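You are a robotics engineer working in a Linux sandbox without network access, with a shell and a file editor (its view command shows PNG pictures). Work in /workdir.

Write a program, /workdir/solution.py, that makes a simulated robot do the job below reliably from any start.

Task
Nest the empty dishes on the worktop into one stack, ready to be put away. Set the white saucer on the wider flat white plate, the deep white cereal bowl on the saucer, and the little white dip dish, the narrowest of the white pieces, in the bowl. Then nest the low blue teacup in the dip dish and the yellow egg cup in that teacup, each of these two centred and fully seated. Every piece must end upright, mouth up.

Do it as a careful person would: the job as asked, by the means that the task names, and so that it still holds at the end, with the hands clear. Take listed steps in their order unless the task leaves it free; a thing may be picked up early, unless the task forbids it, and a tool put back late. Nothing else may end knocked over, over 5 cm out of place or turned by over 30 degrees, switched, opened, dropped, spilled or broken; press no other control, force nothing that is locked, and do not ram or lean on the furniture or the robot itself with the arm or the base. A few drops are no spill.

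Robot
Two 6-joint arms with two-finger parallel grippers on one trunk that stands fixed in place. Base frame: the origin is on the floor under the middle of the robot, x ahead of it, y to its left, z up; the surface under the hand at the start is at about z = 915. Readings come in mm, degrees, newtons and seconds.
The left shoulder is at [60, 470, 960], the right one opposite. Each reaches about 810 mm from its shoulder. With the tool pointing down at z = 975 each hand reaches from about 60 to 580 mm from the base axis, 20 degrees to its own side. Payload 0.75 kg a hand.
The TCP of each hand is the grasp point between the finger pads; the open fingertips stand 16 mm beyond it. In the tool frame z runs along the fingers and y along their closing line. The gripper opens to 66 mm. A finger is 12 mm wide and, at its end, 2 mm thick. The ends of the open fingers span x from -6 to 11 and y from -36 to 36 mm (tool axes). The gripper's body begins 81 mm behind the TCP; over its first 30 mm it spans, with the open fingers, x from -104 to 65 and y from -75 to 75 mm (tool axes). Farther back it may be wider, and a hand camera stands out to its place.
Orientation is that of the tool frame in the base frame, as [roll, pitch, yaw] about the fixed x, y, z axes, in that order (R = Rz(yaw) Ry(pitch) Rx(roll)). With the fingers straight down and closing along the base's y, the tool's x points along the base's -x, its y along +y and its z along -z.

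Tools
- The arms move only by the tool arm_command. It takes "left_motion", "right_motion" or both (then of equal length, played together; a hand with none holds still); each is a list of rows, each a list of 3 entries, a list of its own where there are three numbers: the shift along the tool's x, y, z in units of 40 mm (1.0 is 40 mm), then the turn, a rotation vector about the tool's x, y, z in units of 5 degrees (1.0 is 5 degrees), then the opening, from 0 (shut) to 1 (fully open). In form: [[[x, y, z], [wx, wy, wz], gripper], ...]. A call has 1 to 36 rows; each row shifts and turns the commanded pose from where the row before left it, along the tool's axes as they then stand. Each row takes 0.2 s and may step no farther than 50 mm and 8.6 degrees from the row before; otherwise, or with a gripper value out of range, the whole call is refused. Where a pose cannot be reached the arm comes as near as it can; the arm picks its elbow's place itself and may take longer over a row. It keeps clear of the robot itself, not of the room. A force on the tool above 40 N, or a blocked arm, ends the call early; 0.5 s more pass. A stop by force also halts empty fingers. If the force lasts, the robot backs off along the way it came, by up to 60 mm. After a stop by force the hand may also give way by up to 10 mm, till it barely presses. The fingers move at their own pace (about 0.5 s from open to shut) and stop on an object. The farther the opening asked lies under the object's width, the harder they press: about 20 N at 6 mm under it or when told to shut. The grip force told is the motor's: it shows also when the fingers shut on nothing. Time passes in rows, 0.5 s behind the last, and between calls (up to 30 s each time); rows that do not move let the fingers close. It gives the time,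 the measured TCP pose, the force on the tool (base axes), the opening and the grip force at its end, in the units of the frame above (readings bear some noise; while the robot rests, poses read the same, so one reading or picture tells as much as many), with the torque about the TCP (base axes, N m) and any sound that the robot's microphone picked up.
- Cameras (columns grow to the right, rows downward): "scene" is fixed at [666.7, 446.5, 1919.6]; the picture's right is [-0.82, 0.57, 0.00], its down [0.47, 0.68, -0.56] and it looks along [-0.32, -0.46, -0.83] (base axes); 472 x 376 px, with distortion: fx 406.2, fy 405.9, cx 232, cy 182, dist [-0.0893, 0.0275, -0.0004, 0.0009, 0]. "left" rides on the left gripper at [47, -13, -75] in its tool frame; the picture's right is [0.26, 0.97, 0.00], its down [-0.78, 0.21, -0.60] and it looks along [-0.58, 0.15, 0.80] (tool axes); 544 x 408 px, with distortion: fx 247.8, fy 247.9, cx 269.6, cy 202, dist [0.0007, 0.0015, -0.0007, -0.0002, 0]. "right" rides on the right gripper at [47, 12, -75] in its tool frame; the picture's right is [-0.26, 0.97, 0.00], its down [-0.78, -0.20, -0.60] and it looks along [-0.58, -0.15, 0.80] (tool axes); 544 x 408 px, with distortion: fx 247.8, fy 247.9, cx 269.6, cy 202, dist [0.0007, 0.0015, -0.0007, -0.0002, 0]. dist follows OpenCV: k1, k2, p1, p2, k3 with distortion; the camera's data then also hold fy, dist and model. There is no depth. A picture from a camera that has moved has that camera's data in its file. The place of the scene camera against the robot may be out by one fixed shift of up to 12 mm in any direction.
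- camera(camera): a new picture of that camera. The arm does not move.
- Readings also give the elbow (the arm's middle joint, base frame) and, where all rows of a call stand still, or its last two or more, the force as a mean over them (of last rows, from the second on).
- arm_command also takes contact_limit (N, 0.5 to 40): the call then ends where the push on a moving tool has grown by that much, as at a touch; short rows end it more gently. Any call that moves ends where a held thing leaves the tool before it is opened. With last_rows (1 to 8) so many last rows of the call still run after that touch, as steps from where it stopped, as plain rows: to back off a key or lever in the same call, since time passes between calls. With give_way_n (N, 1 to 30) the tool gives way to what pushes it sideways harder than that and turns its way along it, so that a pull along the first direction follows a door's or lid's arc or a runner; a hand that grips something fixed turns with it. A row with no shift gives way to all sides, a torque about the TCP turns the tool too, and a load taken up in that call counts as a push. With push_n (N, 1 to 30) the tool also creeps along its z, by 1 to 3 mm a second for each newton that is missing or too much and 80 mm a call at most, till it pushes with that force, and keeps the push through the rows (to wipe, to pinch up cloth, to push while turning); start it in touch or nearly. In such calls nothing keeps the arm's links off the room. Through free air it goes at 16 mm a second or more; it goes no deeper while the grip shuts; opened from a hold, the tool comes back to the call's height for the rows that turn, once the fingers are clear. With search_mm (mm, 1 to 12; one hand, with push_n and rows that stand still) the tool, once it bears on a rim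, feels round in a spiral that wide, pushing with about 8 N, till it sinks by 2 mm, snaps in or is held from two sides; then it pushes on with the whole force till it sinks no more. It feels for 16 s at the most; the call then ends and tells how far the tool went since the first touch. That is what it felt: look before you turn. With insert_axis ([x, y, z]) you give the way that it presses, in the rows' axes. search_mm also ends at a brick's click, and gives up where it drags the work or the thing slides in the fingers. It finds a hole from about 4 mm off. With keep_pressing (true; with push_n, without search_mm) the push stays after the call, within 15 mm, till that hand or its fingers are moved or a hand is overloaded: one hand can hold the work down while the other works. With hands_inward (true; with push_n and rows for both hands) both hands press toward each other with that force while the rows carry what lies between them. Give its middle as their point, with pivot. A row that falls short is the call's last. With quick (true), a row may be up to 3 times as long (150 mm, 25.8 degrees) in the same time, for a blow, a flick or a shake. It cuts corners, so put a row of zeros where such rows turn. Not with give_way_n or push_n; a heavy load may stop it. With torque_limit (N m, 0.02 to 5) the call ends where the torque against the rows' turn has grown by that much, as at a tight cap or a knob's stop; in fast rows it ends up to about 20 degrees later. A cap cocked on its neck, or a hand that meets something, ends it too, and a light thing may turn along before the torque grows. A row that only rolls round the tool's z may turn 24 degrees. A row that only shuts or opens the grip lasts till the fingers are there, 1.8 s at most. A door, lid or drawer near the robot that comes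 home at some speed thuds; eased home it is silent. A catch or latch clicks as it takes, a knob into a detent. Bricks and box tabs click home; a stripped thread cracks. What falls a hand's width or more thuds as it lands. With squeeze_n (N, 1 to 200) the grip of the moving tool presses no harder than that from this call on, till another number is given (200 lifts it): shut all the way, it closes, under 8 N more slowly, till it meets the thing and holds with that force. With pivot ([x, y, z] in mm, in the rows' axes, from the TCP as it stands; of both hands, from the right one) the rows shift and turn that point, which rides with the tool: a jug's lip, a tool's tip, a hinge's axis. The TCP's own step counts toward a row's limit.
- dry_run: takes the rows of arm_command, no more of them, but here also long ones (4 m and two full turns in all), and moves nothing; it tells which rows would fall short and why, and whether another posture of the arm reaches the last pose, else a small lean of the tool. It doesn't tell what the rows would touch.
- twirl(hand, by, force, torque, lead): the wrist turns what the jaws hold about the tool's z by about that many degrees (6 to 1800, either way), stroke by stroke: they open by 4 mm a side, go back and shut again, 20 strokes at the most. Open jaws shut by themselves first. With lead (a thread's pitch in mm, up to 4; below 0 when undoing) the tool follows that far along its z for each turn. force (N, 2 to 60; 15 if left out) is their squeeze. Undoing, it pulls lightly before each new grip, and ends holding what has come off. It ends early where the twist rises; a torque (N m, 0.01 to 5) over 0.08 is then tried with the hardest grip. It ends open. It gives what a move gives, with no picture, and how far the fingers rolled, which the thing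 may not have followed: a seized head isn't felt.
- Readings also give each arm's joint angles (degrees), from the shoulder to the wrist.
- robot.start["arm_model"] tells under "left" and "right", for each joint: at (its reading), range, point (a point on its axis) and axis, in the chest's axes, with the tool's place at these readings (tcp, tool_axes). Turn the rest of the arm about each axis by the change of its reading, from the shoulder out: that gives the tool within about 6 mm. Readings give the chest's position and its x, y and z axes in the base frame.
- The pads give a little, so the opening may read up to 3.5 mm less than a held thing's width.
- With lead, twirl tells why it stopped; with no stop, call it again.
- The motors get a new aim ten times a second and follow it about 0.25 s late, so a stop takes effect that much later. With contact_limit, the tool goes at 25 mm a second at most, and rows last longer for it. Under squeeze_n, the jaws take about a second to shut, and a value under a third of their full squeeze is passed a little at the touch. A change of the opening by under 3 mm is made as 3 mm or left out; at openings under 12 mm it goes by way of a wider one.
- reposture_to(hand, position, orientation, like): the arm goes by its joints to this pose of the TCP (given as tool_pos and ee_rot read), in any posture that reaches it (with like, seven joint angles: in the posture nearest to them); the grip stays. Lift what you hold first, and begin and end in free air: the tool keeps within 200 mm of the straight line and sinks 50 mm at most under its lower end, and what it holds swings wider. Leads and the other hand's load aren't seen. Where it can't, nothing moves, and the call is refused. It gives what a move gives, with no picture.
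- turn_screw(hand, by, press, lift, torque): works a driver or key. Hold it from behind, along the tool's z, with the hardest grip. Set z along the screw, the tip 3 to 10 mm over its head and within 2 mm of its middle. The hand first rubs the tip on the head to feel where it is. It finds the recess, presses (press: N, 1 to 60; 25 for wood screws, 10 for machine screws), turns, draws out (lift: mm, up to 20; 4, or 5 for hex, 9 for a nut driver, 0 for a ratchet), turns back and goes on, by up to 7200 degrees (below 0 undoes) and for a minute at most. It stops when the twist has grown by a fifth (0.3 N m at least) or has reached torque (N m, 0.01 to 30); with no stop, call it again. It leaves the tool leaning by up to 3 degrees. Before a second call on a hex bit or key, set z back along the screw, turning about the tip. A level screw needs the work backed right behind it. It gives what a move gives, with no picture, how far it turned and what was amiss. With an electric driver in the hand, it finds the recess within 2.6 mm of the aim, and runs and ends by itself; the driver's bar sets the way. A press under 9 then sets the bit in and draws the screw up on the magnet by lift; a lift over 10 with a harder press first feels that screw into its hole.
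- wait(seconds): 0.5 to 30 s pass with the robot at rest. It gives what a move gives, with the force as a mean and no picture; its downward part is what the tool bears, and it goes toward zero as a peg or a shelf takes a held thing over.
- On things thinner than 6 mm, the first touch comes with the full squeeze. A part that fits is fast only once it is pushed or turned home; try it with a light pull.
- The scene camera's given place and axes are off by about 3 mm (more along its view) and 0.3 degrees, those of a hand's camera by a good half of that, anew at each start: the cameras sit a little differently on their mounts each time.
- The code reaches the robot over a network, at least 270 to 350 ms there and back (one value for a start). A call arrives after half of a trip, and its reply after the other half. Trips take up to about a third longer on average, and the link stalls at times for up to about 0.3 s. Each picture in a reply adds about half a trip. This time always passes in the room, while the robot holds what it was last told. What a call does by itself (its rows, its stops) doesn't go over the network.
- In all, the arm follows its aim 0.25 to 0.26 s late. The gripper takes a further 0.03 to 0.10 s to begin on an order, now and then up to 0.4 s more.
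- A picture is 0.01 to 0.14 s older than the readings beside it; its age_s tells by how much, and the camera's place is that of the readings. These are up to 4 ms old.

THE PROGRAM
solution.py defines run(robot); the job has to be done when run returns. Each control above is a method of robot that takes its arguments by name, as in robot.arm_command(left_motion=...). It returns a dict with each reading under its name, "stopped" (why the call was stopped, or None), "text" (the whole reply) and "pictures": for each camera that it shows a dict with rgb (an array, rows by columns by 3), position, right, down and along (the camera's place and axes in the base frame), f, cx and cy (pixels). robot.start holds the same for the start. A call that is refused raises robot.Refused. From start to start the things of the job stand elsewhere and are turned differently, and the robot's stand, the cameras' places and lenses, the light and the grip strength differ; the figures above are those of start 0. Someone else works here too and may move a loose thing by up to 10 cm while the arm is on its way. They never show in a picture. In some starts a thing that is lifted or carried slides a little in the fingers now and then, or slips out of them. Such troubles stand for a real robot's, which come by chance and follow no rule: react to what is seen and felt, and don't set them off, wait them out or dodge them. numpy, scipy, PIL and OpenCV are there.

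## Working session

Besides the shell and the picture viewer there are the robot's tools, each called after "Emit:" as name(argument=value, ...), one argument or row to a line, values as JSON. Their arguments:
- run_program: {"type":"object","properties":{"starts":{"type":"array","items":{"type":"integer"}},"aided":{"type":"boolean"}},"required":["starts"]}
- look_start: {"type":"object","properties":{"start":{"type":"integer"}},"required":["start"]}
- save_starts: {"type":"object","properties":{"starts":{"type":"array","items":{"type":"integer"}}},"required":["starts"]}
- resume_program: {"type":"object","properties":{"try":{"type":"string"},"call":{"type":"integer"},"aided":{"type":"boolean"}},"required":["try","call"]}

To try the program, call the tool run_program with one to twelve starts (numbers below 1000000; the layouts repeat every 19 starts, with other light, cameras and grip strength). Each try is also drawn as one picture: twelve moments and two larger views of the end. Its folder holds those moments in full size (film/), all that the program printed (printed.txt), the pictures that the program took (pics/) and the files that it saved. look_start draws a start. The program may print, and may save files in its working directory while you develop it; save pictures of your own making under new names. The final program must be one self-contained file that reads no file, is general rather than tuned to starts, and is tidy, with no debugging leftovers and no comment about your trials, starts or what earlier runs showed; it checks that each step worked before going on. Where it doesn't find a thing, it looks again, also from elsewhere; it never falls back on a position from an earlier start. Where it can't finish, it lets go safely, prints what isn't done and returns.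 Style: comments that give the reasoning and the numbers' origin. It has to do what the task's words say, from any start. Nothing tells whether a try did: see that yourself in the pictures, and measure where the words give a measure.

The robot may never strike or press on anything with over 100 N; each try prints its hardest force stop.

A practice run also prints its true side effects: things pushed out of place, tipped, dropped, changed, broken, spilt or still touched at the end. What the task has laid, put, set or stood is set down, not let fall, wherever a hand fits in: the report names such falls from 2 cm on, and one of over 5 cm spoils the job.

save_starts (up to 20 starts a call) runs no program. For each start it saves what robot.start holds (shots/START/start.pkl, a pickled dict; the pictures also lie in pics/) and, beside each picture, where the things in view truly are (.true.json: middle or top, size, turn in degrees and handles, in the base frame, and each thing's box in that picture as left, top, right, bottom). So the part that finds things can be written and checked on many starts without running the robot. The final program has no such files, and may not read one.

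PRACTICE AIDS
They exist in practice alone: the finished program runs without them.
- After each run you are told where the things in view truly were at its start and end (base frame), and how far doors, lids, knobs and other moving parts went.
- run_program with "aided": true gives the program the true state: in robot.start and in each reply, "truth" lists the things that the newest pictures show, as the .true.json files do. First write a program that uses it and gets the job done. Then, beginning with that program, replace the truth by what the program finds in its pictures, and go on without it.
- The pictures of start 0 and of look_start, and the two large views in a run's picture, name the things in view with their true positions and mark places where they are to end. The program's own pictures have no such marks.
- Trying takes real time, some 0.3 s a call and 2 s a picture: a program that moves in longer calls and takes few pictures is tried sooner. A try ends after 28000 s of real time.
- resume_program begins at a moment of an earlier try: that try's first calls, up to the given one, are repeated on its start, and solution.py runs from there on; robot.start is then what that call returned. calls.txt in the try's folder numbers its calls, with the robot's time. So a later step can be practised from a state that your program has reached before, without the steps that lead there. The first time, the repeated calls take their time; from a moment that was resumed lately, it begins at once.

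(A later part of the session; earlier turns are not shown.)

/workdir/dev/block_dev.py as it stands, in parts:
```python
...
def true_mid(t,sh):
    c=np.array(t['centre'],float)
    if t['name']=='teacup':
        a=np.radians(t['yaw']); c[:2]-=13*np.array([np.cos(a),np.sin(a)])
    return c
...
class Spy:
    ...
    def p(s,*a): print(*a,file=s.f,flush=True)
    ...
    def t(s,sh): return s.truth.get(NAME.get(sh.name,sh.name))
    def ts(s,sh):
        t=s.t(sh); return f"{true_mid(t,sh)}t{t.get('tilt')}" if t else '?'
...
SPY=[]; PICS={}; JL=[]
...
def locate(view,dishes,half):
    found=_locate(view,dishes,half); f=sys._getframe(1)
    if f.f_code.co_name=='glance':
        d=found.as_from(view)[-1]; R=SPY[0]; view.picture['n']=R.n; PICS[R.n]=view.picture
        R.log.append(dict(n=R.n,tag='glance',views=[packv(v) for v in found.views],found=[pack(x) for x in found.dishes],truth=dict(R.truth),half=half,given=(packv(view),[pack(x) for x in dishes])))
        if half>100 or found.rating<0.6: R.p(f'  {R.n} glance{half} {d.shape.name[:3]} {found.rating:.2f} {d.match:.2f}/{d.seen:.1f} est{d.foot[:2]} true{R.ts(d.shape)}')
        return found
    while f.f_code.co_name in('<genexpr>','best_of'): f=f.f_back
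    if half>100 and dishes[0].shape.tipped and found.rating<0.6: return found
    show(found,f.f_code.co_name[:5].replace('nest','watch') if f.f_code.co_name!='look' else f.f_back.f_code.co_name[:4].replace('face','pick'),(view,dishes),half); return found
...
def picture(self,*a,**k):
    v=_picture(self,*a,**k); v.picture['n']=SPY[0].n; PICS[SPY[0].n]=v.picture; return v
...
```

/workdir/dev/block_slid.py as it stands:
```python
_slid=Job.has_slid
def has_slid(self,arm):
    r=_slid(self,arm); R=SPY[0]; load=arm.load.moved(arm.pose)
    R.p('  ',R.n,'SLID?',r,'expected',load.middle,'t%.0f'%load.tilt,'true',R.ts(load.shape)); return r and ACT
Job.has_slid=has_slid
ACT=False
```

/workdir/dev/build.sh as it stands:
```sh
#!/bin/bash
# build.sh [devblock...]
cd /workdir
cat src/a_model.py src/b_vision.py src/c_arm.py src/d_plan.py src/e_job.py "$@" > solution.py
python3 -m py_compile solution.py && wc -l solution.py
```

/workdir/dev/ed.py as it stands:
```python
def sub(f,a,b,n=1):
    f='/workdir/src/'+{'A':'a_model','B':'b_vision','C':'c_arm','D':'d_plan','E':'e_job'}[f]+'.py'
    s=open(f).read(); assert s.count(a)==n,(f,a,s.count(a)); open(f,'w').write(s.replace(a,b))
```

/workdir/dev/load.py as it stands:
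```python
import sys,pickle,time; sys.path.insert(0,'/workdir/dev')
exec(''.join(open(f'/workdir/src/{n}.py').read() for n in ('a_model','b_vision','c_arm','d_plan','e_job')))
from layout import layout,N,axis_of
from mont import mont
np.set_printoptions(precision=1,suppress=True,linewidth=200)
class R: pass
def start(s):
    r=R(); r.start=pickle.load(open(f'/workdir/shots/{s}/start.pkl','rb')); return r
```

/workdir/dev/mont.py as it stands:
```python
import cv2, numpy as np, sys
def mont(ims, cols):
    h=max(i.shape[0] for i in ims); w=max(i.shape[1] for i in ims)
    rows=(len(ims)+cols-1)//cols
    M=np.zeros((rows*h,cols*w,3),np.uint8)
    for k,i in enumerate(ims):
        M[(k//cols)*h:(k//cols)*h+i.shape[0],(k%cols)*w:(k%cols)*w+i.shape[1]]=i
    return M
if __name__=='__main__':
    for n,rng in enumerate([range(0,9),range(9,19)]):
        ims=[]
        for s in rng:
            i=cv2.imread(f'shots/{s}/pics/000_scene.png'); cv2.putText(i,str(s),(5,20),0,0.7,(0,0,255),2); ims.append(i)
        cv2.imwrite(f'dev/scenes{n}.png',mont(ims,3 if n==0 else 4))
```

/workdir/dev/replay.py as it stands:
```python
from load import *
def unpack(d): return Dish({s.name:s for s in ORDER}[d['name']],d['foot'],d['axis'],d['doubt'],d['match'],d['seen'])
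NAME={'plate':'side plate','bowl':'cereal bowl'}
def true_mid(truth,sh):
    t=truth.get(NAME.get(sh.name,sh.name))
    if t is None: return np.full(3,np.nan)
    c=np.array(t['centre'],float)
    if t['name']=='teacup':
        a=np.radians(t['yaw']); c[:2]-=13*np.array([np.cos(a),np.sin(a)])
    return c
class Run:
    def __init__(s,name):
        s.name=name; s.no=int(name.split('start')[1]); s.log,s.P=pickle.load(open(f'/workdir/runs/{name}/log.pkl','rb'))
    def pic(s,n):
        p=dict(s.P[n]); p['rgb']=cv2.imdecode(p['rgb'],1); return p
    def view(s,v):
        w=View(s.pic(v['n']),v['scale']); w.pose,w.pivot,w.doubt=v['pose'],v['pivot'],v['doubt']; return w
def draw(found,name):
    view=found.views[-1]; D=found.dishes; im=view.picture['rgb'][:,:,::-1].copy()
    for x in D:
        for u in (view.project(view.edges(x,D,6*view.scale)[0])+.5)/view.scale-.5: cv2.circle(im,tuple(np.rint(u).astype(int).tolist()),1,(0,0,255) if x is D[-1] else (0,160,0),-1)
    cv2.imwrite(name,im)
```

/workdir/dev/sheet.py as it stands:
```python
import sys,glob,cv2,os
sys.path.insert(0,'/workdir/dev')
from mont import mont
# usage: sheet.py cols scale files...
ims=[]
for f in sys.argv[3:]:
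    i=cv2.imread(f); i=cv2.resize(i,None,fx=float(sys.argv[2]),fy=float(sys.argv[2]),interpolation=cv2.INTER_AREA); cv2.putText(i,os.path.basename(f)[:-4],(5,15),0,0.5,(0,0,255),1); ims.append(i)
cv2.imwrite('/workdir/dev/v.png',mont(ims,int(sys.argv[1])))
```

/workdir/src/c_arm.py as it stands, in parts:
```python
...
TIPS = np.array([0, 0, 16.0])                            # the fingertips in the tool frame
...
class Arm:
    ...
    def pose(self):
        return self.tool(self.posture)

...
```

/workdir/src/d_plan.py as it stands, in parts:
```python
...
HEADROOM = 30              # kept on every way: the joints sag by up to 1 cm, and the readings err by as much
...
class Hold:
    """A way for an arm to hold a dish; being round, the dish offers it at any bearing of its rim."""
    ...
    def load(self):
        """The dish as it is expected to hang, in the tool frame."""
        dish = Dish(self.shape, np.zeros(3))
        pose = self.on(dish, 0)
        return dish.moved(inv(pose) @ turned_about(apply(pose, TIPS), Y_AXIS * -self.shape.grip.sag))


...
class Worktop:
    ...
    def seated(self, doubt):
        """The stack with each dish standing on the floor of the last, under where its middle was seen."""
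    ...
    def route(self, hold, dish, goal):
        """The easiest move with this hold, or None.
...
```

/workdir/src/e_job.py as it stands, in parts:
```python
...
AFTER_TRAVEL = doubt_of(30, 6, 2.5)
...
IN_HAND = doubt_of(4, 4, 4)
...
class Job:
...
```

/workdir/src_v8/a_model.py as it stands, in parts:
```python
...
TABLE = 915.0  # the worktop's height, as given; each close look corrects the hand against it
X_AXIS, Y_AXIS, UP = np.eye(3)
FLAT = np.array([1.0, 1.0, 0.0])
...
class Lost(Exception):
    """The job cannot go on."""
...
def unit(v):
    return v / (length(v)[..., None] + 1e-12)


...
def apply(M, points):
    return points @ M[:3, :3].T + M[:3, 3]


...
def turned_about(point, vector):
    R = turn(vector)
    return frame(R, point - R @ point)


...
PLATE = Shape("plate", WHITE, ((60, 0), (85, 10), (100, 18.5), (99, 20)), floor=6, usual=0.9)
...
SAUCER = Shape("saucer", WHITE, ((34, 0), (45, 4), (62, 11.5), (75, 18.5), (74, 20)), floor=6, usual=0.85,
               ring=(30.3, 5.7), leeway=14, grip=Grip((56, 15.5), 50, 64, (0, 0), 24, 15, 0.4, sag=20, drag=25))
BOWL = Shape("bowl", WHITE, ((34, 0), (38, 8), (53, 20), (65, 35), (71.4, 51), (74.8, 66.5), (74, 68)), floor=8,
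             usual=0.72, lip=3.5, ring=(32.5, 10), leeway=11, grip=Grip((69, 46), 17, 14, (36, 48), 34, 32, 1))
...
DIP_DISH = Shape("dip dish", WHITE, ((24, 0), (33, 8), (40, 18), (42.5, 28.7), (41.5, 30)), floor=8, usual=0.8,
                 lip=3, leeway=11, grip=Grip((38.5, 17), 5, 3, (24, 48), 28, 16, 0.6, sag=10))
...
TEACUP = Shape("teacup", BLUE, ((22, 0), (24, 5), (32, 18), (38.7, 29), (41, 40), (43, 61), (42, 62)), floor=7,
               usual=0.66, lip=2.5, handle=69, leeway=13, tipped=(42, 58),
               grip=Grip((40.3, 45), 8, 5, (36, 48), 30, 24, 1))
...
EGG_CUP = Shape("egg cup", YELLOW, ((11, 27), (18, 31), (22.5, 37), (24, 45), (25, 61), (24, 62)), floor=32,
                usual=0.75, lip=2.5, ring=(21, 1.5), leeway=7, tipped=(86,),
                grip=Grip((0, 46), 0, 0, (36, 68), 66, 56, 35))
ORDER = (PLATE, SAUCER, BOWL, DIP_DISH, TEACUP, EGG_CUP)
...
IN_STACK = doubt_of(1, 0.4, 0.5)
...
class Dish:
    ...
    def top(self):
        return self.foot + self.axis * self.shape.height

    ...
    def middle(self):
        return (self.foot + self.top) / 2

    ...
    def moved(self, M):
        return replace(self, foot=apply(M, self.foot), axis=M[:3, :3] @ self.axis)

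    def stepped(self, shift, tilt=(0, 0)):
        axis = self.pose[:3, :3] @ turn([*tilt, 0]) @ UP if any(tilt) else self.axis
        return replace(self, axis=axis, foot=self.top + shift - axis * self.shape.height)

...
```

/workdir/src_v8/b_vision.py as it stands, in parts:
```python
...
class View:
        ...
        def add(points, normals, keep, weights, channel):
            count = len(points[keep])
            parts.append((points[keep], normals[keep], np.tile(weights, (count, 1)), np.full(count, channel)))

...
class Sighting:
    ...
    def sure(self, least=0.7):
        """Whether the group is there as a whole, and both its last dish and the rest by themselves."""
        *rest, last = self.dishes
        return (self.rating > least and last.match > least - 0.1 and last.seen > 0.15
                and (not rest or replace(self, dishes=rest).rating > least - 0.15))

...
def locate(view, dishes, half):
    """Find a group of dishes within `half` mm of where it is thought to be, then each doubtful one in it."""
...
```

View /workdir/dev/v.png

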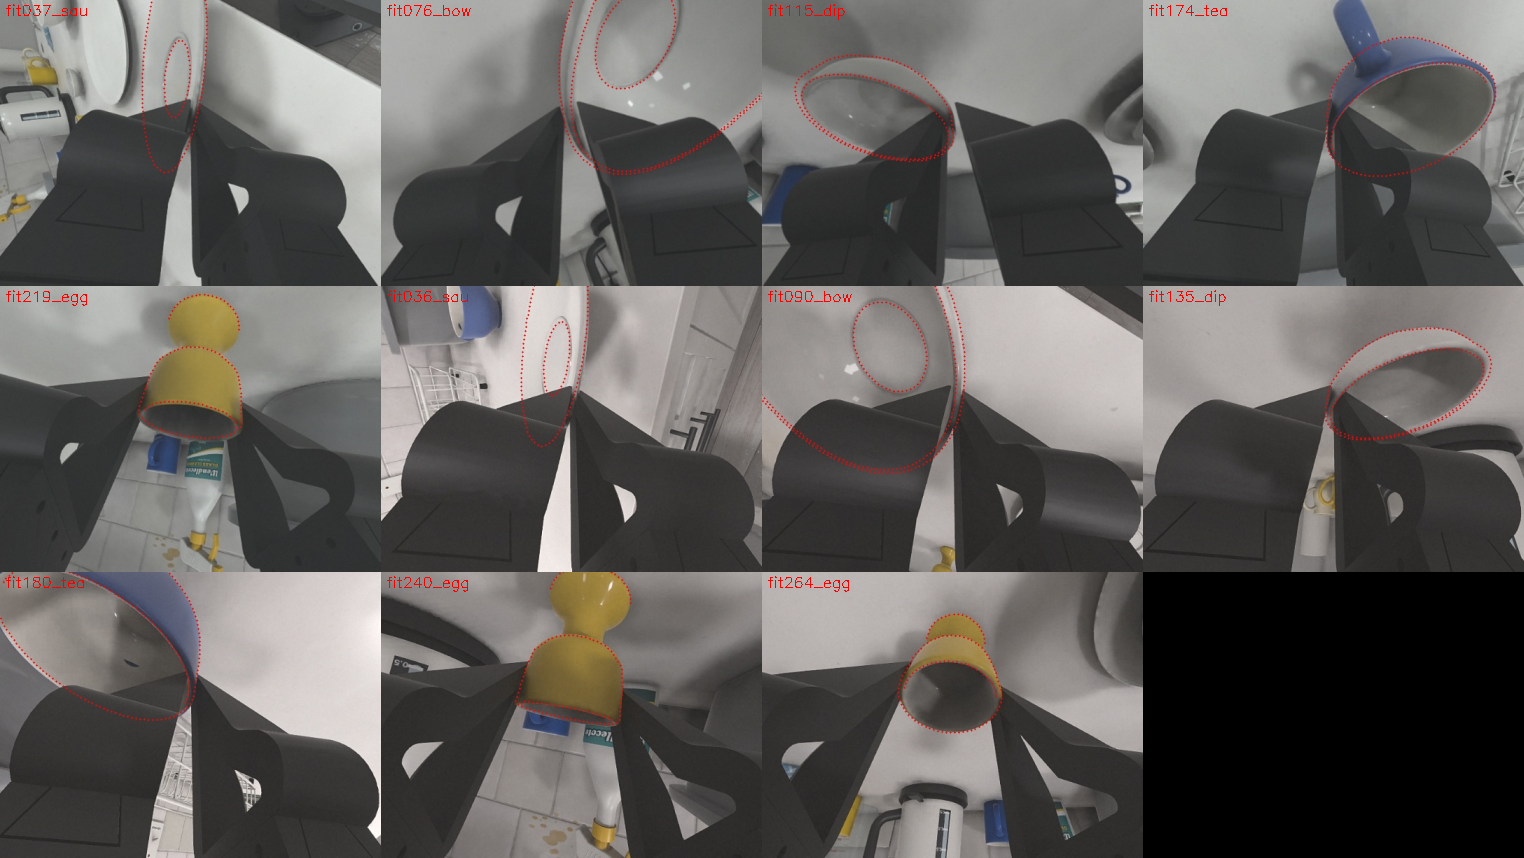

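```bash
cd /workdir/dev; cat > e3.py <<'EOF'
from ed import sub
sub('E','''        return not found.sure(0.55) or load.lowest - seen.lowest > HEADROOM - 10
''','''        return seen.match < 0.5 or load.lowest - seen.lowest > HEADROOM - 10
''')
EOF
python3 e3.py; cat > block_r1.py <<'EOF'
# ---- resume with the slid bowl in the right hand
ACT=True
_Spy_init=Spy.__init__
def spy_init(s,robot):
    _Spy_init(s,robot)
    st=dict(pickle.load(open('/workdir/shots/0/start.pkl','rb'))) if 'arm_model' not in robot.start else dict(robot.start)
    st.update({k:v for k,v in s.wait(seconds=0.5).items() if k!='pictures'})
    st['pictures']={c:s.camera(camera=c)['pictures'][c] for c in('left','right','scene')}
    s.start=st
Spy.__init__=spy_init
_init2=Job.__init__
def init2(self,robot):
    _init2(self,robot); top=self.top; R=SPY[0]
    D={sh:Dish(sh,np.r_[true_mid(R.t(sh),sh)[:2],TABLE]) for sh in ORDER}
    top.stack=[D[PLATE],D[SAUCER]]; top.stack=top.seated(IN_STACK); top.loose={sh:D[sh] for sh in ORDER[2:]}; top.places=list(D.values()); top.handle=170
    arm=self.arms[1]; hold=Hold(arm,BOWL,0,-1); top.loose[BOWL]=Dish(BOWL,np.array([343.,-209,TABLE]))
    self.move=top.route(hold,top.loose[BOWL],None); R.p('bearings',self.move.bearings); del top.loose[BOWL]; arm.load=hold.load; arm.opening=0
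    self.has_slid(arm)
Job.__init__=init2
_carry=Job.carry
def carry(self,shape):
    if shape is DIP_DISH: raise Lost('test over')
    return _carry(self,shape)
Job.carry=carry
EOF
cd ..; dev/build.sh dev/block_dev.py dev/block_slid.py dev/block_r1.py
```

```text
1804 solution.py
```

Emit:
resume_program(
  try="031_start127",
  call=73,
  aided=true,
)

```text
start 127: the program ran to its end; ended at 304 s after 61 calls; force stops 0; side effects: none; picture: runs/033_start127/film.png
truly, at the start (base frame, mm): saucer middle [273.0, 283.0, 925.0], turned -95.0 degrees; side plate middle [352.0, 55.0, 925.0], turned -2.0 degrees; cereal bowl middle [346.0, -208.0, 949.0], turned -76.0 degrees; dip dish middle [547.0, -148.0, 930.0], turned 48.0 degrees; teacup middle [497.0, 262.0, 946.0], turned 172.0 degrees; egg cup middle [537.0, 47.0, 946.0], turned 107.0 degrees
truly, at the end (base frame, mm): saucer middle [355.0, 57.0, 931.0], turned -89.0 degrees; side plate middle [354.0, 57.0, 925.0], turned 1.0 degrees; cereal bowl middle [357.0, 58.0, 961.0], turned -47.0 degrees; dip dish middle [547.0, -148.0, 930.0], turned 48.0 degrees; teacup middle [497.0, 262.0, 946.0], turned 172.0 degrees; egg cup middle [537.0, 47.0, 946.0], turned 107.0 degrees; blue dish cloth middle [566.0, -586.0, 919.0], its own corners [[584.0, -589.0, 917.0], [485.0, -655.0, 919.0], [630.0, -643.0, 916.0], [623.0, -498.0, 918.0]], 73% lying open
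truly, parts that move: kettle switch turns from 0 (shut) to 14 (open) degrees: 0 at the start, 0 to 0 on the way, 0 at the end; kettle lid turns from 0 (shut) to 82 (open) degrees: -0 at the start, -0 to -0 on the way, -0 at the end
Stopped: test over.
Not in the stack: dip dish, teacup, egg cup
```

```bash
cd /workdir; sed -E 's/ +/ /g; s/\. / /g; s/\.\]/]/g' runs/033_start127/trace.txt | cut -c1-170
cat > dev/block_r2.py <<'EOF'
# ---- resume with the saucer shoved aside
ACT=True
_Spy_init=Spy.__init__
def spy_init(s,robot):
    _Spy_init(s,robot)
    st=dict(pickle.load(open('/workdir/shots/0/start.pkl','rb'))) if 'arm_model' not in robot.start else dict(robot.start)
    st.update({k:v for k,v in s.wait(seconds=0.5).items() if k!='pictures'})
    st['pictures']={c:s.camera(camera=c)['pictures'][c] for c in('left','right','scene')}
    s.start=st
Spy.__init__=spy_init
_init2=Job.__init__
def init2(self,robot):
    _init2(self,robot); top=self.top; R=SPY[0]
    D={sh:Dish(sh,np.r_[true_mid(R.t(sh),sh)[:2],TABLE]) for sh in ORDER}
    top.stack=[D[PLATE],Dish(SAUCER,D[PLATE].foot)]; top.stack=top.seated(IN_STACK); top.loose={sh:D[sh] for sh in ORDER[2:]}; top.places=[d for d in D.values() if d.shape is not SAUCER]; top.handle=170
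    self.unsure=[PLATE]
Job.__init__=init2
_carry=Job.carry
def carry(self,shape):
    if shape is BOWL: raise Lost('test over')
    return _carry(self,shape)
Job.carry=carry
EOF
dev/build.sh dev/block_dev.py dev/block_slid.py dev/block_r2.py
```

```text
bearings [230 240 250 250 250 250 250 250 250 250 250 250 250]
 5 has_s bow 0.53/0.3 t2.1 est[ 345.4 -209 ] true[ 342 -207 956]t9
 5 SLID? False expected [ 349.2 -205.5 985.3] t2 true [ 342 -207 956]t9
 13 seat w 7.0 pla[354 57 925]t0 sau[355 57 931]t0 bow[ 342 -200 959]t22
 15 open w 32.4 pla[354 57 925]t0 sau[355 57 931]t0 bow[ 347 -194 955]t11
 16 out pla[354 57 925]t0 sau[355 57 931]t0 bow[ 342 -199 949]t0
 18 exam bow 1.15/1.0 t0.0 est[ 339.4 -198.2] true[ 342 -199 949]t0
 23 exam sau 0.89/0.9 1.12/1.0 t0.5 rel[ 1.6 -0.6 6.1] err[ 0.6 -0.6 0.1] T0
STACK 0.12 | [354 57 925]t0 [355 57 931]t0
PLAN 25 bowl right pitch -12 side -1 bearings 240 270 cost 0.8 None handle 170
 27 pick bow 1.15/0.6 t0.0 est[ 345.3 -208.1] true[ 342 -199 949]t0
 29 pick bow 1.10/0.5 t0.0 est[ 344.1 -204.9] true[ 342 -199 949]t0
 34 shut w 11.1 [ 343 -197 949]t0
 36 has_s bow 0.90/0.3 t1.3 est[ 345.1 -204.8] true[ 342 -197 974]t1
 36 SLID? False expected [ 342.9 -204.5 972.1] t1 true [ 342 -197 974]t1
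 36 lifted w 11.1 [ 342 -197 974]t1
 41 exam bow 0.96/0.5 1.15/0.3 1.08/1.0 t5.8 rel[-5.4 8 57.5] err[-2.4 1 2.5] T3
 43 exam bow 0.94/0.6 1.07/0.2 1.14/0.9 t4.4 rel[-3.8 8.5 54.1] err[-0.8 0.5 -0.9] T3
 43 BOTH bow 0.94/0.5 1.12/0.3 1.11/0.9 t4.5 rel[-3.9 7.6 53.6] err[-0.9 -0.4 -1.4] T3
 47 watch bow 0.94/0.6 1.09/0.3 1.12/0.9 t0.2 rel[-0.3 -0.6 55.8] err[-0.3 0.4 -2.2] T1
 50 watch bow 0.89/0.6 1.03/0.2 1.09/0.8 t0.3 rel[-0.7 -0.4 36.9] err[-0.7 0.6 -1.1] T1
 51 seat w 4.3 pla[354 57 925]t0 sau[355 57 931]t0 bow[356 57 963]t2
 53 open w 32.4 pla[354 57 925]t0 sau[355 57 931]t0 bow[357 58 961]t0
 54 out pla[354 57 925]t0 sau[355 57 931]t0 bow[357 58 961]t0
 57 exam bow 0.91/0.5 1.14/0.3 1.17/1.0 t2.2 rel[ 0.8 1.2 29.9] err[-1.2 0.2 -0.1] T0
 60 exam bow 0.97/0.5 1.14/0.2 0.96/0.9 t0.3 rel[ 0.9 1.7 28.2] err[-1.1 0.7 -1.8] T0
 60 BOTH bow 0.93/0.5 1.12/0.2 1.06/0.9 t0.6 rel[ 0.9 1.4 28.7] err[-1.1 0.4 -1.3] T0
STACK 0.12 0.10 | [354 57 925]t0 [355 57 931]t0 [357 58 961]t0
## 61 Stopped: test over.
## 61 Not in the stack: dip dish, teacup, egg cup
calls 61 real 184 cpu 6
1802 solution.py
```

Emit:
resume_program(
  try="031_start127",
  call=97,
  aided=true,
)

```text
start 127: the program ran to its end; ended at 458 s after 94 calls; force stops 0; side effects: none; picture: runs/034_start127/film.png
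truly, at the start (base frame, mm): saucer middle [273.0, 283.0, 925.0], turned -95.0 degrees; side plate middle [352.0, 55.0, 925.0], turned -2.0 degrees; cereal bowl middle [346.0, -208.0, 949.0], turned -76.0 degrees; dip dish middle [547.0, -148.0, 930.0], turned 48.0 degrees; teacup middle [497.0, 262.0, 946.0], turned 172.0 degrees; egg cup middle [537.0, 47.0, 946.0], turned 107.0 degrees
truly, at the end (base frame, mm): saucer middle [354.0, 54.0, 931.0], turned -105.0 degrees; side plate middle [356.0, 58.0, 925.0], turned 4.0 degrees; cereal bowl middle [352.0, -193.0, 949.0], turned -75.0 degrees; dip dish middle [547.0, -148.0, 930.0], turned 48.0 degrees; teacup middle [497.0, 262.0, 946.0], turned 172.0 degrees; egg cup middle [537.0, 47.0, 946.0], turned 107.0 degrees; blue dish cloth middle [566.0, -586.0, 919.0], its own corners [[584.0, -589.0, 917.0], [485.0, -655.0, 919.0], [630.0, -643.0, 916.0], [623.0, -498.0, 918.0]], 73% lying open
truly, parts that move: kettle switch turns from 0 (shut) to 14 (open) degrees: 0 at the start, 0 to 0 on the way, 0 at the end
The saucer does not sit well.
Setback: the saucer is not where it was
The saucer does not sit well.
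Setback: the saucer is not where it was
The saucer does not sit well.
Stopped: test over.
Not in the stack: bowl, dip dish, teacup, egg cup
```

```bash
cd /workdir; sed -E 's/ +/ /g; s/\. / /g; s/\.\]/]/g' runs/034_start127/trace.txt | cut -c1-170
```

```text
 11 exam sau 0.68/0.7 0.25/1.0 t0.5 rel[ 13 -13.9 6.2] err[ -3 -94.9 -10.8] T21
 11 exam sau 0.68/0.7 0.26/1.0 t0.6 rel[ 12.8 -14 6.2] err[ -3.2 -95 -10.8] T21
 14 exam sau 0.76/1.0 0.11/1.0 t0.1 rel[-9.6 -6.3 6 ] err[-25.6 -87.3 -11 ] T21
 14 exam sau 0.76/1.0 0.10/1.0 t0.1 rel[-9.7 -6.1 6 ] err[-25.7 -87.1 -11 ] T21
 17 exam sau 1.02/0.7 0.67/0.7 t15.8 rel[13.7 81.3 13.4] err[-2.3 0.3 -3.6] T21
 19 exam sau 1.07/0.6 1.01/0.8 t21.9 rel[11.9 81.3 17.3] err[-4.1 0.3 0.3] T21
 19 BOTH sau 1.05/0.6 0.91/0.8 t22.5 rel[13.2 81.5 16.3] err[-2.8 0.5 -0.7] T21
## 19 The saucer does not sit well.
STACK | [354 58 925]t0
PLAN 21 saucer left pitch 0 side 1 bearings 100 100 cost 0.1 None handle 170
 23 pick sau 0.88/0.2 0.85/0.8 t22.1 rel[13.5 81.2 16.4] err[-2.5 0.2 -0.6] T21
 25 pick sau 0.20/0.2 0.80/0.7 t22.1 rel[13.3 81.1 16.4] err[-2.7 0.1 -0.6] T21
## 25 Setback: the saucer is not where it was
 26 seat w 65.9 pla[354 58 925]t0 sau[370 139 942]t21
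 30 open w 65.9 pla[354 58 925]t0 sau[370 139 942]t21
 31 out pla[354 58 925]t0 sau[370 139 942]t21
 33 exam sau 0.97/0.6 0.91/0.8 t21.4 rel[13.8 85.9 21.8] err[-2.2 4.9 4.8] T21
 35 exam sau 0.94/0.6 0.97/0.8 t21.0 rel[12.8 83.9 21.4] err[-3.2 2.9 4.4] T21
 35 BOTH sau 0.93/0.6 0.91/0.8 t21.1 rel[13.7 84.2 20 ] err[-2.3 3.2 3 ] T21
## 35 The saucer does not sit well.
STACK | [354 58 925]t0
PLAN 37 saucer left pitch 0 side 1 bearings 100 100 cost 1.7 None handle 170
 39 pick sau 0.93/0.2 0.90/0.8 t21.4 rel[13.5 84.6 20 ] err[-2.5 3.6 3 ] T21
 41 pick sau 0.19/0.2 0.79/0.7 t21.5 rel[13.2 84.6 19.9] err[-2.8 3.6 2.9] T21
## 41 Setback: the saucer is not where it was
 42 seat w 65.9 pla[354 58 925]t0 sau[370 139 942]t21
 46 open w 65.9 pla[354 58 925]t0 sau[370 139 942]t21
 47 out pla[354 58 925]t0 sau[370 139 942]t21
 49 exam sau 0.98/0.6 0.92/0.8 t21.4 rel[13.4 86 21.7] err[-2.6 5 4.7] T21
 51 exam sau 1.09/0.6 0.98/0.8 t22.2 rel[13.1 80.8 19.3] err[-2.9 -0.2 2.3] T21
 51 BOTH sau 1.03/0.6 0.88/0.8 t22.5 rel[13.6 81 18.2] err[-2.4 -0 1.2] T21
## 51 The saucer does not sit well.
STACK | [354 58 925]t0
PLAN 53 saucer left pitch 0 side -1 bearings 150 150 cost 1.8 None handle 170
 55 pick sau 0.89/0.6 0.82/1.0 t22.1 rel[13.8 81.2 18.2] err[-2.2 0.2 1.2] T21
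 57 pick sau 0.76/0.5 0.78/1.0 t22.3 rel[13.4 81.4 18.1] err[-2.6 0.4 1.1] T21
 61 shut w 4.1 [373 137 942]t22
 64 has_s sau 0.65/0.6 t33.9 est[360.4 138.8] true[ 371 141 1019]t33
 64 SLID? False expected [ 366.8 145.7 1021.1] t34 true [ 371 141 1019]t33
 64 lifted w 1.9 [ 371 141 1019]t33
 70 exam sau 1.00/0.6 0.76/0.9 t20.0 rel[-9.3 5.9 60.5] err[ 0.7 -0.1 1.5] T20
 72 exam sau 0.95/0.6 0.82/0.9 t22.4 rel[-7.1 7.8 58.8] err[2.9 0.8 0.8] T21
 72 BOTH sau 0.98/0.6 0.77/0.9 t21.8 rel[-7.4 8.1 58.2] err[2.6 1.1 0.2] T21
 75 watch sau 0.94/0.6 0.77/0.9 t21.7 rel[-3.9 2.3 41.1] err[ 3.1 1.3 -2.9] T21
 78 watch sau 0.94/0.6 0.84/0.9 t21.4 rel[-4.9 2.9 40.3] err[ 3.1 0.9 -1.7] T20
 81 watch sau 0.96/0.7 0.94/0.9 t20.6 rel[-5.8 3.2 23.9] err[ 2.2 1.2 -2.1] T20
 83 seat w 4.1 pla[357 57 925]t0 sau[353 54 934]t5
 85 open w 14.6 pla[357 57 925]t0 sau[355 53 932]t1
 87 out pla[356 58 925]t0 sau[354 54 931]t0
 90 exam sau 0.89/0.9 1.11/1.0 t1.1 rel[-2.4 -3.2 7.4] err[-0.4 0.8 1.4] T0
 93 exam sau 0.82/0.8 1.07/0.9 t0.8 rel[-3.3 -3.8 8.2] err[-1.3 0.2 2.2] T0
 93 BOTH sau 0.84/0.8 1.08/0.9 t1.2 rel[-3 -3.5 7.5] err[-1 0.5 1.5] T0
STACK 0.33 | [356 58 925]t0 [354 54 931]t0
## 94 Stopped: test over.
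## 94 Not in the stack: bowl, dip dish, teacup, egg cup
calls 94 real 370 cpu 14
```

```bash
cd /workdir/dev; cat > tslid2.py <<'EOF'
from replay import *
import glob
names=sys.argv[1:] or ['033_start127','034_start127','032_start127','032_start132']
for name in names:
    R=Run(name); done=set()
    for e in R.log:
        if e['tag']=='has_s' and e['n'] not in done:
            done.add(e['n']); view=R.view(e['given'][0]); load=unpack(e['given'][1][0])
            mount_tips=view.pivot  # TCP
            tips=view.pivot-UP*12
            across=np.cross(UP,unit((load.middle-tips)*FLAT)); out=[]; t0=time.time(); F=[]
            for down,tilt in ((0,0),(10,0),(10,8),(20,0),(20,8),(20,16)):
                way=load.stepped(-down*UP).moved(turned_about(tips,across*tilt))
                f=locate(view,[way],16); seen=f.dishes[0].moved(view.pose@inv(f.views[-1].pose)); F.append(f)
                out.append((f.support,f'{seen.match:.2f}/{seen.seen:.2f} d{load.lowest-seen.lowest:3.0f}'))
            b=max(range(len(out)),key=lambda i:out[i][0])
            print(name[:3],e['n'],load.shape.name[:3],'true drop',round(load.middle[2]-true_mid(e['truth'],load.shape)[2]),' | '.join(('*' if i==b else ' ')+o[1] for i,o in enumerate(out)),round(time.time()-t0,1))
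            if name.startswith('033') and e['n']==5: draw(F[0],'a0.jpg'); draw(F[b],'a1.jpg')
EOF
python3 tslid2.py; python3 sheet.py 2 1.0 a0.jpg a1.jpg
```

```text
033 5 bow true drop 29  0.53/0.31 d 12 |  0.59/0.38 d 25 | *1.17/0.38 d 28 |  0.79/0.39 d 30 |  1.16/0.38 d 28 |  0.76/0.37 d 30 0.5
033 36 bow true drop -2  0.90/0.28 d -3 | *0.95/0.28 d -2 |  0.59/0.39 d 26 |  0.72/0.30 d  8 |  0.58/0.39 d 27 |  0.52/0.49 d 38 0.5
034 64 sau true drop 2  0.65/0.57 d -1 | *0.67/0.59 d  0 |  0.62/0.60 d 16 |  0.56/0.65 d 17 |  0.65/0.64 d 18 |  0.53/0.58 d 40 0.3
032 37 sau true drop -1  0.88/0.46 d -1 | *0.89/0.51 d  9 |  0.75/0.56 d 33 |  0.84/0.50 d  6 |  0.75/0.57 d 40 |  0.70/0.49 d 34 0.4
032 76 bow true drop -1 *0.91/0.27 d -1 |  0.77/0.24 d  2 |  0.45/0.38 d 20 |  0.70/0.29 d 14 |  0.39/0.50 d 38 |  0.42/0.46 d 50 0.5
032 115 dip true drop 0  0.76/0.70 d -3 | *0.77/0.70 d -1 |  0.57/0.72 d 20 |  0.69/0.70 d  8 |  0.58/0.72 d 21 |  0.62/0.70 d 30 0.4
032 174 tea true drop 0 *1.03/0.60 d  0 |  1.03/0.60 d  0 |  0.96/0.61 d  5 |  0.86/0.62 d  7 |  0.70/0.61 d 13 |  0.63/0.58 d 23 0.4
032 219 egg true drop -2 *0.98/0.63 d -1 |  0.97/0.63 d -1 |  0.41/0.75 d  1 |  0.64/0.79 d  3 |  0.37/0.85 d 11 |  0.37/0.92 d 22 0.6
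032 36 sau true drop -2 *0.78/0.51 d  4 |  0.74/0.52 d  5 |  0.63/0.55 d 31 |  0.74/0.56 d 15 |  0.63/0.59 d 37 |  0.46/0.59 d 63 0.4
032 90 bow true drop 2 *1.13/0.23 d  3 |  1.11/0.23 d  3 |  0.55/0.37 d 30 |  1.05/0.24 d  6 |  0.56/0.37 d 31 |  0.48/0.40 d 52 0.5
032 135 dip true drop 1  0.96/0.70 d  0 | *0.95/0.71 d  1 |  0.54/0.71 d 10 |  0.89/0.74 d  5 |  0.54/0.74 d 30 |  0.51/0.71 d 26 0.4
032 180 tea true drop -1  1.36/0.30 d  1 | *1.36/0.30 d  1 |  0.89/0.40 d 14 |  0.81/0.40 d 10 |  0.85/0.42 d 17 |  0.73/0.45 d 21 0.4
032 240 egg true drop -2  1.05/0.71 d -2 | *1.05/0.71 d -2 |  1.05/0.71 d -2 |  0.54/0.77 d  2 |  0.34/0.94 d  9 |  0.35/0.93 d  8 0.6
032 264 egg true drop -2  0.88/0.59 d -3 | *0.85/0.65 d  2 |  0.43/0.76 d  4 |  0.73/0.69 d  7 |  0.46/0.85 d 29 |  0.64/0.47 d 13 0.5
```

View /workdir/dev/v.png

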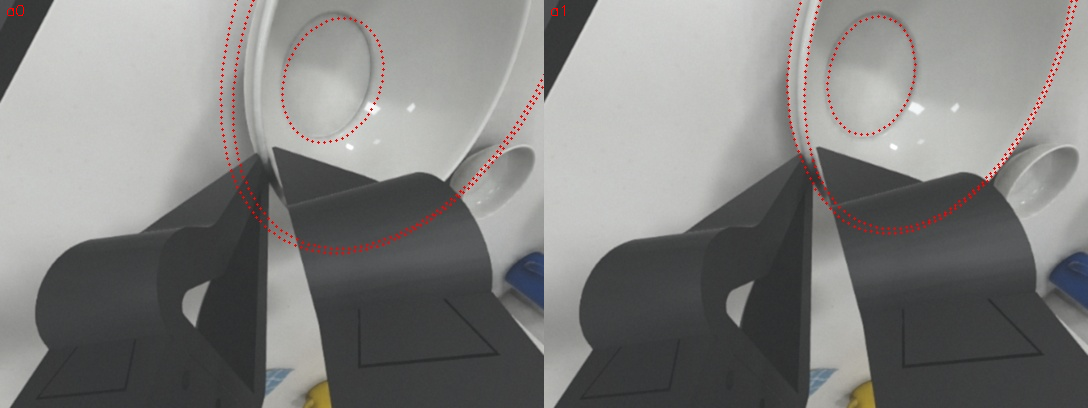

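```bash
cd /workdir/dev; cat > e4.py <<'EOF'
from ed import sub
sub('E','''        """Whether the hand's own camera misses the load, or finds it too low to clear the other dishes."""
        view, load = arm.picture(IN_HAND, 0.5), arm.load.moved(arm.pose)
        found = locate(view, [load], 16)
        seen = found.dishes[0].moved(view.pose @ inv(found.views[-1].pose))
        return seen.match < 0.5 or load.lowest - seen.lowest > HEADROOM - 10
''','''        """Whether the hand's own camera shows the load too low to clear the others, rather than as it was gripped."""
        def seen(down, tilt):
            found = locate(view, [load.stepped(-down * UP).moved(turned_about(tips, hinge * tilt))], 16)
            return found.dishes[0].moved(view.pose @ inv(found.views[-1].pose))

        view, load, tips = arm.picture(IN_HAND, 0.5), arm.load.moved(arm.pose), apply(arm.pose, TIPS)
        hinge = unit(np.cross(UP, load.middle - tips))
        # The fingers reach at most 22 mm under a rim; held by less, a dish also swings down.
        gripped, slid = seen(0, 0), [seen(down, tilt) for down, tilt in product((10, 20), (0, 8, 16))]
        return any(dish.match > gripped.match + 0.25 and load.lowest - dish.lowest > HEADROOM - 10 for dish in slid)
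''')
sub('B','''    def sure(self, least=0.7):
        """Whether the group is there as a whole, and both its last dish and the rest by themselves."""
        *rest, last = self.dishes
        return (self.rating > least and last.match > least - 0.1 and last.seen > 0.15
                and (not rest or replace(self, dishes=rest).rating > least - 0.15))
''','''    def sure(self, least, close=False):
        """Whether the group is there, its last dish, and the rest by itself too, unless the view is too close for it."""
        *rest, last = self.dishes
        return (self.rating > least and last.match > least - 0.1 and last.seen > 0.15
                and (close or not rest or replace(self, dishes=rest).rating > least - 0.15))
''')
sub('E','''doubt=AFTER_TRAVEL, scale=1.0, least=0.7):''','''doubt=AFTER_TRAVEL, scale=1.0, least=0.7, close=False):''')
sub('E','''            if found.sure(least) and''','''            if found.sure(least, close) and''')
sub('E','''(half,), **how)''','''(half,), close=True, **how)''')
EOF
python3 e4.py; awk 'length>120' ../src/*.py; grep -n "sure(" ../src/*.py
sed -i "s/^    while f.f_code.co_name in('<genexpr>','best_of'): f=f.f_back/    if f.f_code.co_name=='seen': found.views[-1].picture['n']=SPY[0].n; SPY[0].log.append(dict(n=SPY[0].n,tag='has_s',truth=dict(SPY[0].truth),given=(packv(view),[pack(x) for x in dishes]),found=[pack(x) for x in found.dishes])); return found\n&/" block_dev.py
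cat > block_slid.py <<'EOF'
_slid=Job.has_slid
def has_slid(self,arm):
    r=_slid(self,arm); R=SPY[0]; load=arm.load.moved(arm.pose)
    R.p('  ',R.n,'SLID?',r,' '.join('%.2f'%e['found'][0]['match'] for e in R.log[-7:]),'expected',load.middle,'t%.0f'%load.tilt,'true',R.ts(load.shape)); return r
Job.has_slid=has_slid
EOF
cat > block_r3.py <<'EOF'
# ---- resume with the egg cup beside the tub
_Spy_init=Spy.__init__
def spy_init(s,robot):
    _Spy_init(s,robot)
    st=dict(pickle.load(open('/workdir/shots/0/start.pkl','rb'))) if 'arm_model' not in robot.start else dict(robot.start)
    st.update({k:v for k,v in s.wait(seconds=0.5).items() if k!='pictures'})
    st['pictures']={c:s.camera(camera=c)['pictures'][c] for c in('left','right','scene')}
    s.start=st
Spy.__init__=spy_init
_init2=Job.__init__
def init2(self,robot):
    _init2(self,robot); top=self.top; R=SPY[0]
    P={PLATE:(373,362),SAUCER:(373,361),BOWL:(379,364),DIP_DISH:(381,360),TEACUP:(376,361),EGG_CUP:(681,327)}
    D={sh:Dish(sh,np.r_[P[sh],TABLE]) for sh in ORDER}; top.handle=0
    top.stack=[D[sh] for sh in ORDER[:5]]; top.stack=top.seated(IN_STACK); top.loose={EGG_CUP:D[EGG_CUP]}
    top.places=[Dish(sh,np.r_[p,TABLE]) for sh,p in zip(ORDER,((373,362),(287,715),(306,68),(531,85),(508,640),(634,278)))]
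    self.unsure=[EGG_CUP]
Job.__init__=init2
EOF
cd ..; dev/build.sh dev/block_dev.py dev/block_slid.py dev/block_r3.py
```

```text
        """Whether the group is there, its last dish, and the rest by itself too, unless the view is too close for it."""
../src/b_vision.py:197:    def measure(self, dish, company, reach):
../src/b_vision.py:278:    def sure(self, least, close=False):
../src/b_vision.py:315:                points, rates, offsets, strength, tally = view.measure(dish, now.dishes, reach)
../src/e_job.py:46:            if found.sure(least, close) and self.top.has_room_for(found.as_from(view)):
../src/e_job.py:283:            if found.sure(0.65) and found.dishes[-1].plain:
1803 solution.py
```

Emit:
resume_program(
  try="031_start132",
  call=204,
  aided=true,
)

```text
start 132: the program ran to its end; ended at 725 s after 99 calls; force stops 1, the hardest at 45 N; side effects: none; picture: runs/035_start132/film.png
truly, at the start (base frame, mm): saucer middle [287.0, 715.0, 925.0], turned 153.0 degrees; side plate middle [373.0, 362.0, 925.0], turned -107.0 degrees; cereal bowl middle [306.0, 68.0, 949.0], turned -52.0 degrees; dip dish middle [531.0, 85.0, 930.0], turned 100.0 degrees; teacup middle [521.0, 648.0, 946.0], turned 36.0 degrees; egg cup middle [634.0, 278.0, 946.0], turned 130.0 degrees; ice cube tray middle [540.0, -520.0, 931.0], turned -88.0 degrees; blue dish cloth middle [566.0, -286.0, 919.0], its own corners [[584.0, -289.0, 917.0], [485.0, -355.0, 919.0], [631.0, -343.0, 916.0], [623.0, -198.0, 918.0]], 73% lying open; teaspoon middle [655.0, -530.0, 922.0], turned -80.0 degrees
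truly, at the end (base frame, mm): saucer middle [373.0, 361.0, 931.0], turned 103.0 degrees; side plate middle [373.0, 362.0, 925.0], turned -107.0 degrees; cereal bowl middle [379.0, 364.0, 961.0], turned -40.0 degrees; dip dish middle [381.0, 360.0, 950.0], turned 127.0 degrees; teacup middle [388.0, 361.0, 976.0], turned 0.0 degrees; egg cup middle [375.0, 360.0, 983.0], turned 119.0 degrees; ice cube tray middle [540.0, -520.0, 931.0], turned -88.0 degrees
truly, parts that move: spray bottle trigger turns from 0 (shut) to 20 (open) degrees: -0 at the start, -0 to -0 on the way, -0 at the end; kettle switch turns from 0 (shut) to 14 (open) degrees: 0 at the start, 0 to 0 on the way, 0 at the end; kettle lid turns from 0 (shut) to 82 (open) degrees: -0 at the start, -0 to -0 on the way, -0 at the end; top drawer slides from 0 (shut) to 575 (open) mm: 0 at the start, 0 to 0 on the way, 0 at the end; left base cupboard door turns from 0 (shut) to 108 (open) degrees: 0 at the start, 0 to 0 on the way, 0 at the end; second drawer slides from 0 (shut) to 575 (open) mm: 0 at the start, 0 to 0 on the way, 0 at the end
Setback: stopped in row 4 (left hand): the force on the tool passed its limit at 45 N (the readings are from after the stop); the commanded pose is now the measured one
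All six dishes are nested.
Pushed off centre on the way: teacup
```

```bash
cd /workdir; sed -E 's/ +/ /g; s/\. / /g; s/\.\]/]/g' runs/035_start132/trace.txt | cut -c1-170 | head -90
```

```text
 8 exam egg 1.09/0.7 t0.0 est[685.2 325 ] true[680 327 946]t0
STACK 0.07 0.61 0.41 0.08 | [373 362 925]t0 [373 361 931]t0 [379 364 961]t0 [381 360 950]t0 [376 361 976]t4
 10 glance30 tea 0.55 0.43/0.7 est[379.9 358.9] true[376 361 976]t4
 10 glance140 tea 0.23 0.00/1.0 est[263.2 444.6] true[376 361 976]t4
PLAN 10 egg cup left pitch -36 side -1 bearings 260 260 cost 2.1 None handle 0
 12 pick egg 1.07/0.9 t0.0 est[682.9 318.2] true[680 327 946]t0
 15 pick egg 1.14/0.7 t0.0 est[681.6 324.2] true[680 327 946]t0
 !! 16 stopped in row 4 (left hand): the force on the tool passed its limit at 45 N (the readings are from after the stop); the commanded pose is now the measured one 65.
## 16 Setback: stopped in row 4 (left hand): the force on the tool passed its limit at 45 N (the readings are from after the stop); the commanded pose is now the measured
 17 seat w 65.8 dip[381 360 950]t0 tea[376 361 976]t4 egg[680 327 946]t0
 21 open w 66.1 dip[381 360 950]t0 tea[376 361 976]t4 egg[681 327 946]t0
 22 out dip[381 360 950]t0 tea[376 361 976]t4 egg[681 327 946]t0
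 24 exam egg 1.04/0.8 t0.0 est[686.5 327.9] true[681 327 946]t0
STACK 0.07 0.61 0.41 0.08 | [373 362 925]t0 [373 361 931]t0 [379 364 961]t0 [381 360 950]t0 [376 361 976]t4
PLAN 26 egg cup left pitch -60 side 1 bearings 110 100 cost 12.1 (array([395., 180., 915]), 0) handle 0
 28 pick egg 0.96/0.9 t0.0 est[679 313] true[681 327 946]t0
 31 pick egg 0.97/1.0 t0.0 est[681.6 320.1] true[681 327 946]t0
 36 shut w 45.2 [682 324 946]t1
 38 SLID? False 1.08 1.08 1.01 0.80 1.08 0.50 0.24 expected [681.6 319 970.7] t0 true [681 325 971]t1
 38 lifted w 45.2 [681 325 971]t1
 42 seat w 45.2 dip[381 360 950]t0 tea[376 361 976]t4 egg[395 190 946]t1
 44 open w 56.0 dip[381 360 950]t0 tea[376 361 976]t4 egg[395 191 946]t0
 45 out dip[381 360 950]t0 tea[376 361 976]t4 egg[395 191 946]t0
 47 exam egg 0.93/0.9 t0.0 est[404.8 191.9] true[395 191 946]t0
STACK 0.07 0.61 0.41 0.08 | [373 362 925]t0 [373 361 931]t0 [379 364 961]t0 [381 360 950]t0 [376 361 976]t4
PLAN 49 egg cup left pitch -12 side 1 bearings 60 60 cost 0.4 None handle 0
 51 pick egg 0.80/0.8 t0.0 est[396 183.7] true[395 191 946]t0
 54 pick egg 0.89/0.7 t0.0 est[397.3 182.6] true[395 191 946]t0
 58 shut w 46.7 [395 190 946]t0
 60 SLID? False 0.86 0.84 0.46 0.71 0.50 0.45 0.74 expected [397 183.2 974.3] t1 true [395 191 974]t0
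 60 lifted w 46.7 [395 191 974]t0
 66 exam egg 0.97/0.4 1.09/0.2 1.04/0.7 0.23/0.0 0.80/0.4 0.93/0.6 t2.6 rel[-4.8 4.5 94.1] err[-2.8 -3.5 4.1] T1
 69 exam egg 0.96/0.3 1.14/0.2 0.92/0.6 0.09/0.0 1.23/0.5 0.99/0.6 t3.5 rel[-3.8 10.7 89.6] err[ 0.2 2.7 -0.4] T1
 69 BOTH egg 0.96/0.4 1.13/0.2 0.97/0.6 0.34/0.0 1.01/0.4 0.99/0.6 t4.3 rel[-3.7 9.8 89.5] err[ 0.3 1.8 -0.5] T1
 73 watch egg 0.93/0.3 1.14/0.2 0.89/0.6 0.00/0.0 1.21/0.4 1.03/0.5 t0.4 rel[ 6.7 -1.7 70.6] err[ 0.7 2.3 -1.4] T4
 76 watch egg 0.94/0.3 1.14/0.2 0.91/0.6 0.00/0.0 1.01/0.3 1.03/0.5 t0.4 rel[ 2.6 -0.2 69.4] err[ 1.6 1.8 -1.6] T3
 80 watch egg 0.95/0.3 1.16/0.2 0.96/0.5 0.00/0.0 1.22/0.3 0.88/0.3 t0.4 rel[ 3.5 -3.3 37.4] err[ 0.5 -0.3 -1.6] T4
 84 watch egg 0.97/0.3 1.16/0.2 0.95/0.5 0.00/0.0 1.22/0.3 0.93/0.2 t0.3 rel[ 2.3 -1 36.7] err[ 1.3 1 -1.3] T4
 88 watch egg 0.96/0.3 1.16/0.2 1.00/0.5 0.00/0.0 1.03/0.1 0.62/0.1 t0.0 rel[ 1.5 -1.9 13.1] err[ 1.5 0.1 -1.9] T4
 89 seat w 46.7 dip[381 360 950]t0 tea[376 361 976]t4 egg[376 360 984]t4
 91 open w 56.5 dip[381 360 950]t0 tea[375 361 976]t4 egg[375 360 983]t4
 92 out dip[381 360 950]t0 tea[375 361 976]t4 egg[375 360 983]t4
 96 exam egg 0.98/0.5 1.13/0.4 1.16/0.8 0.12/0.0 1.01/0.2 0.62/0.2 t1.9 rel[-0.8 -0.4 5.7] err[-0.8 0.6 -1.3] T4
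 98 exam egg 0.93/0.6 1.16/0.3 1.08/0.8 1.03/0.1 0.98/0.8 0.97/0.6 t1.9 rel[-1.8 -1.9 5.5] err[-1.8 -0.9 -1.5] T4
 98 BOTH egg 0.96/0.6 1.13/0.3 1.12/0.8 1.02/0.1 0.99/0.5 0.89/0.4 t2.6 rel[-2 0.2 7.5] err[-2 1.2 0.5] T4
STACK 0.07 0.61 0.41 0.08 0.39 | [373 362 925]t0 [373 361 931]t0 [379 364 961]t0 [381 360 950]t0 [375 361 976]t4 [375 360 983]t4
## 99 All six dishes are nested.
## 99 Pushed off centre on the way: teacup
calls 99 real 516 cpu 20
```

```bash
cd /workdir/dev; cat > e5.py <<'EOF'
from ed import sub
sub('B','''        """Whether the group is there, its last dish, and the rest by itself too, unless the view is too close for it."""
''','''        """Whether the group is there, and by themselves its last dish and, unless the view is too close, the rest."""
''')
sub('A','''guides the pinch, because the hands truly lie some millimetres and degrees off their readings.
''','''guides the pinch, because the hands truly lie some millimetres and degrees off their readings,
and checks after the lift that the dish has not slid.
''')
sub('E','''# How far a hand's camera may be from where it is thought to be, against the dishes that it sees.''','''# How far a hand's camera may be from where it is thought to be, against the dishes that it sees or holds.''')
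EOF
python3 e5.py; awk 'length>120' ../src/*.py; cd ..; sed -n 1,14p src/a_model.py; dev/build.sh; cp solution.py dev/final_036.py; rm -rf src_v9; cp -r src src_v9; python3 -m pyflakes solution.py 2>&1 | head; grep -n "open(\|pickle\|truth" solution.py
```

```text
"""Nest the dishes on the worktop into one stack.

Every dish is a body of revolution of known size, so its outline in a picture gives its place and
tilt against that camera.  The scene camera gives first guesses.  The picking hand's own camera
guides the pinch, because the hands truly lie some millimetres and degrees off their readings,
and checks after the lift that the dish has not slid.
The other hand then watches the stack and the carried dish together, so that the dish is centred
and levelled by what is seen, however it has come to sit in the grip.  Each dish that has been let
go is measured from two sides, and is taken up again if it does not sit.

Units are mm and degrees; poses are 4 x 4 matrices in the base frame, postures six joint angles.
"""
from collections import Counter
from contextlib import suppress
1665 solution.py
python3.13: No module named pyflakes
```

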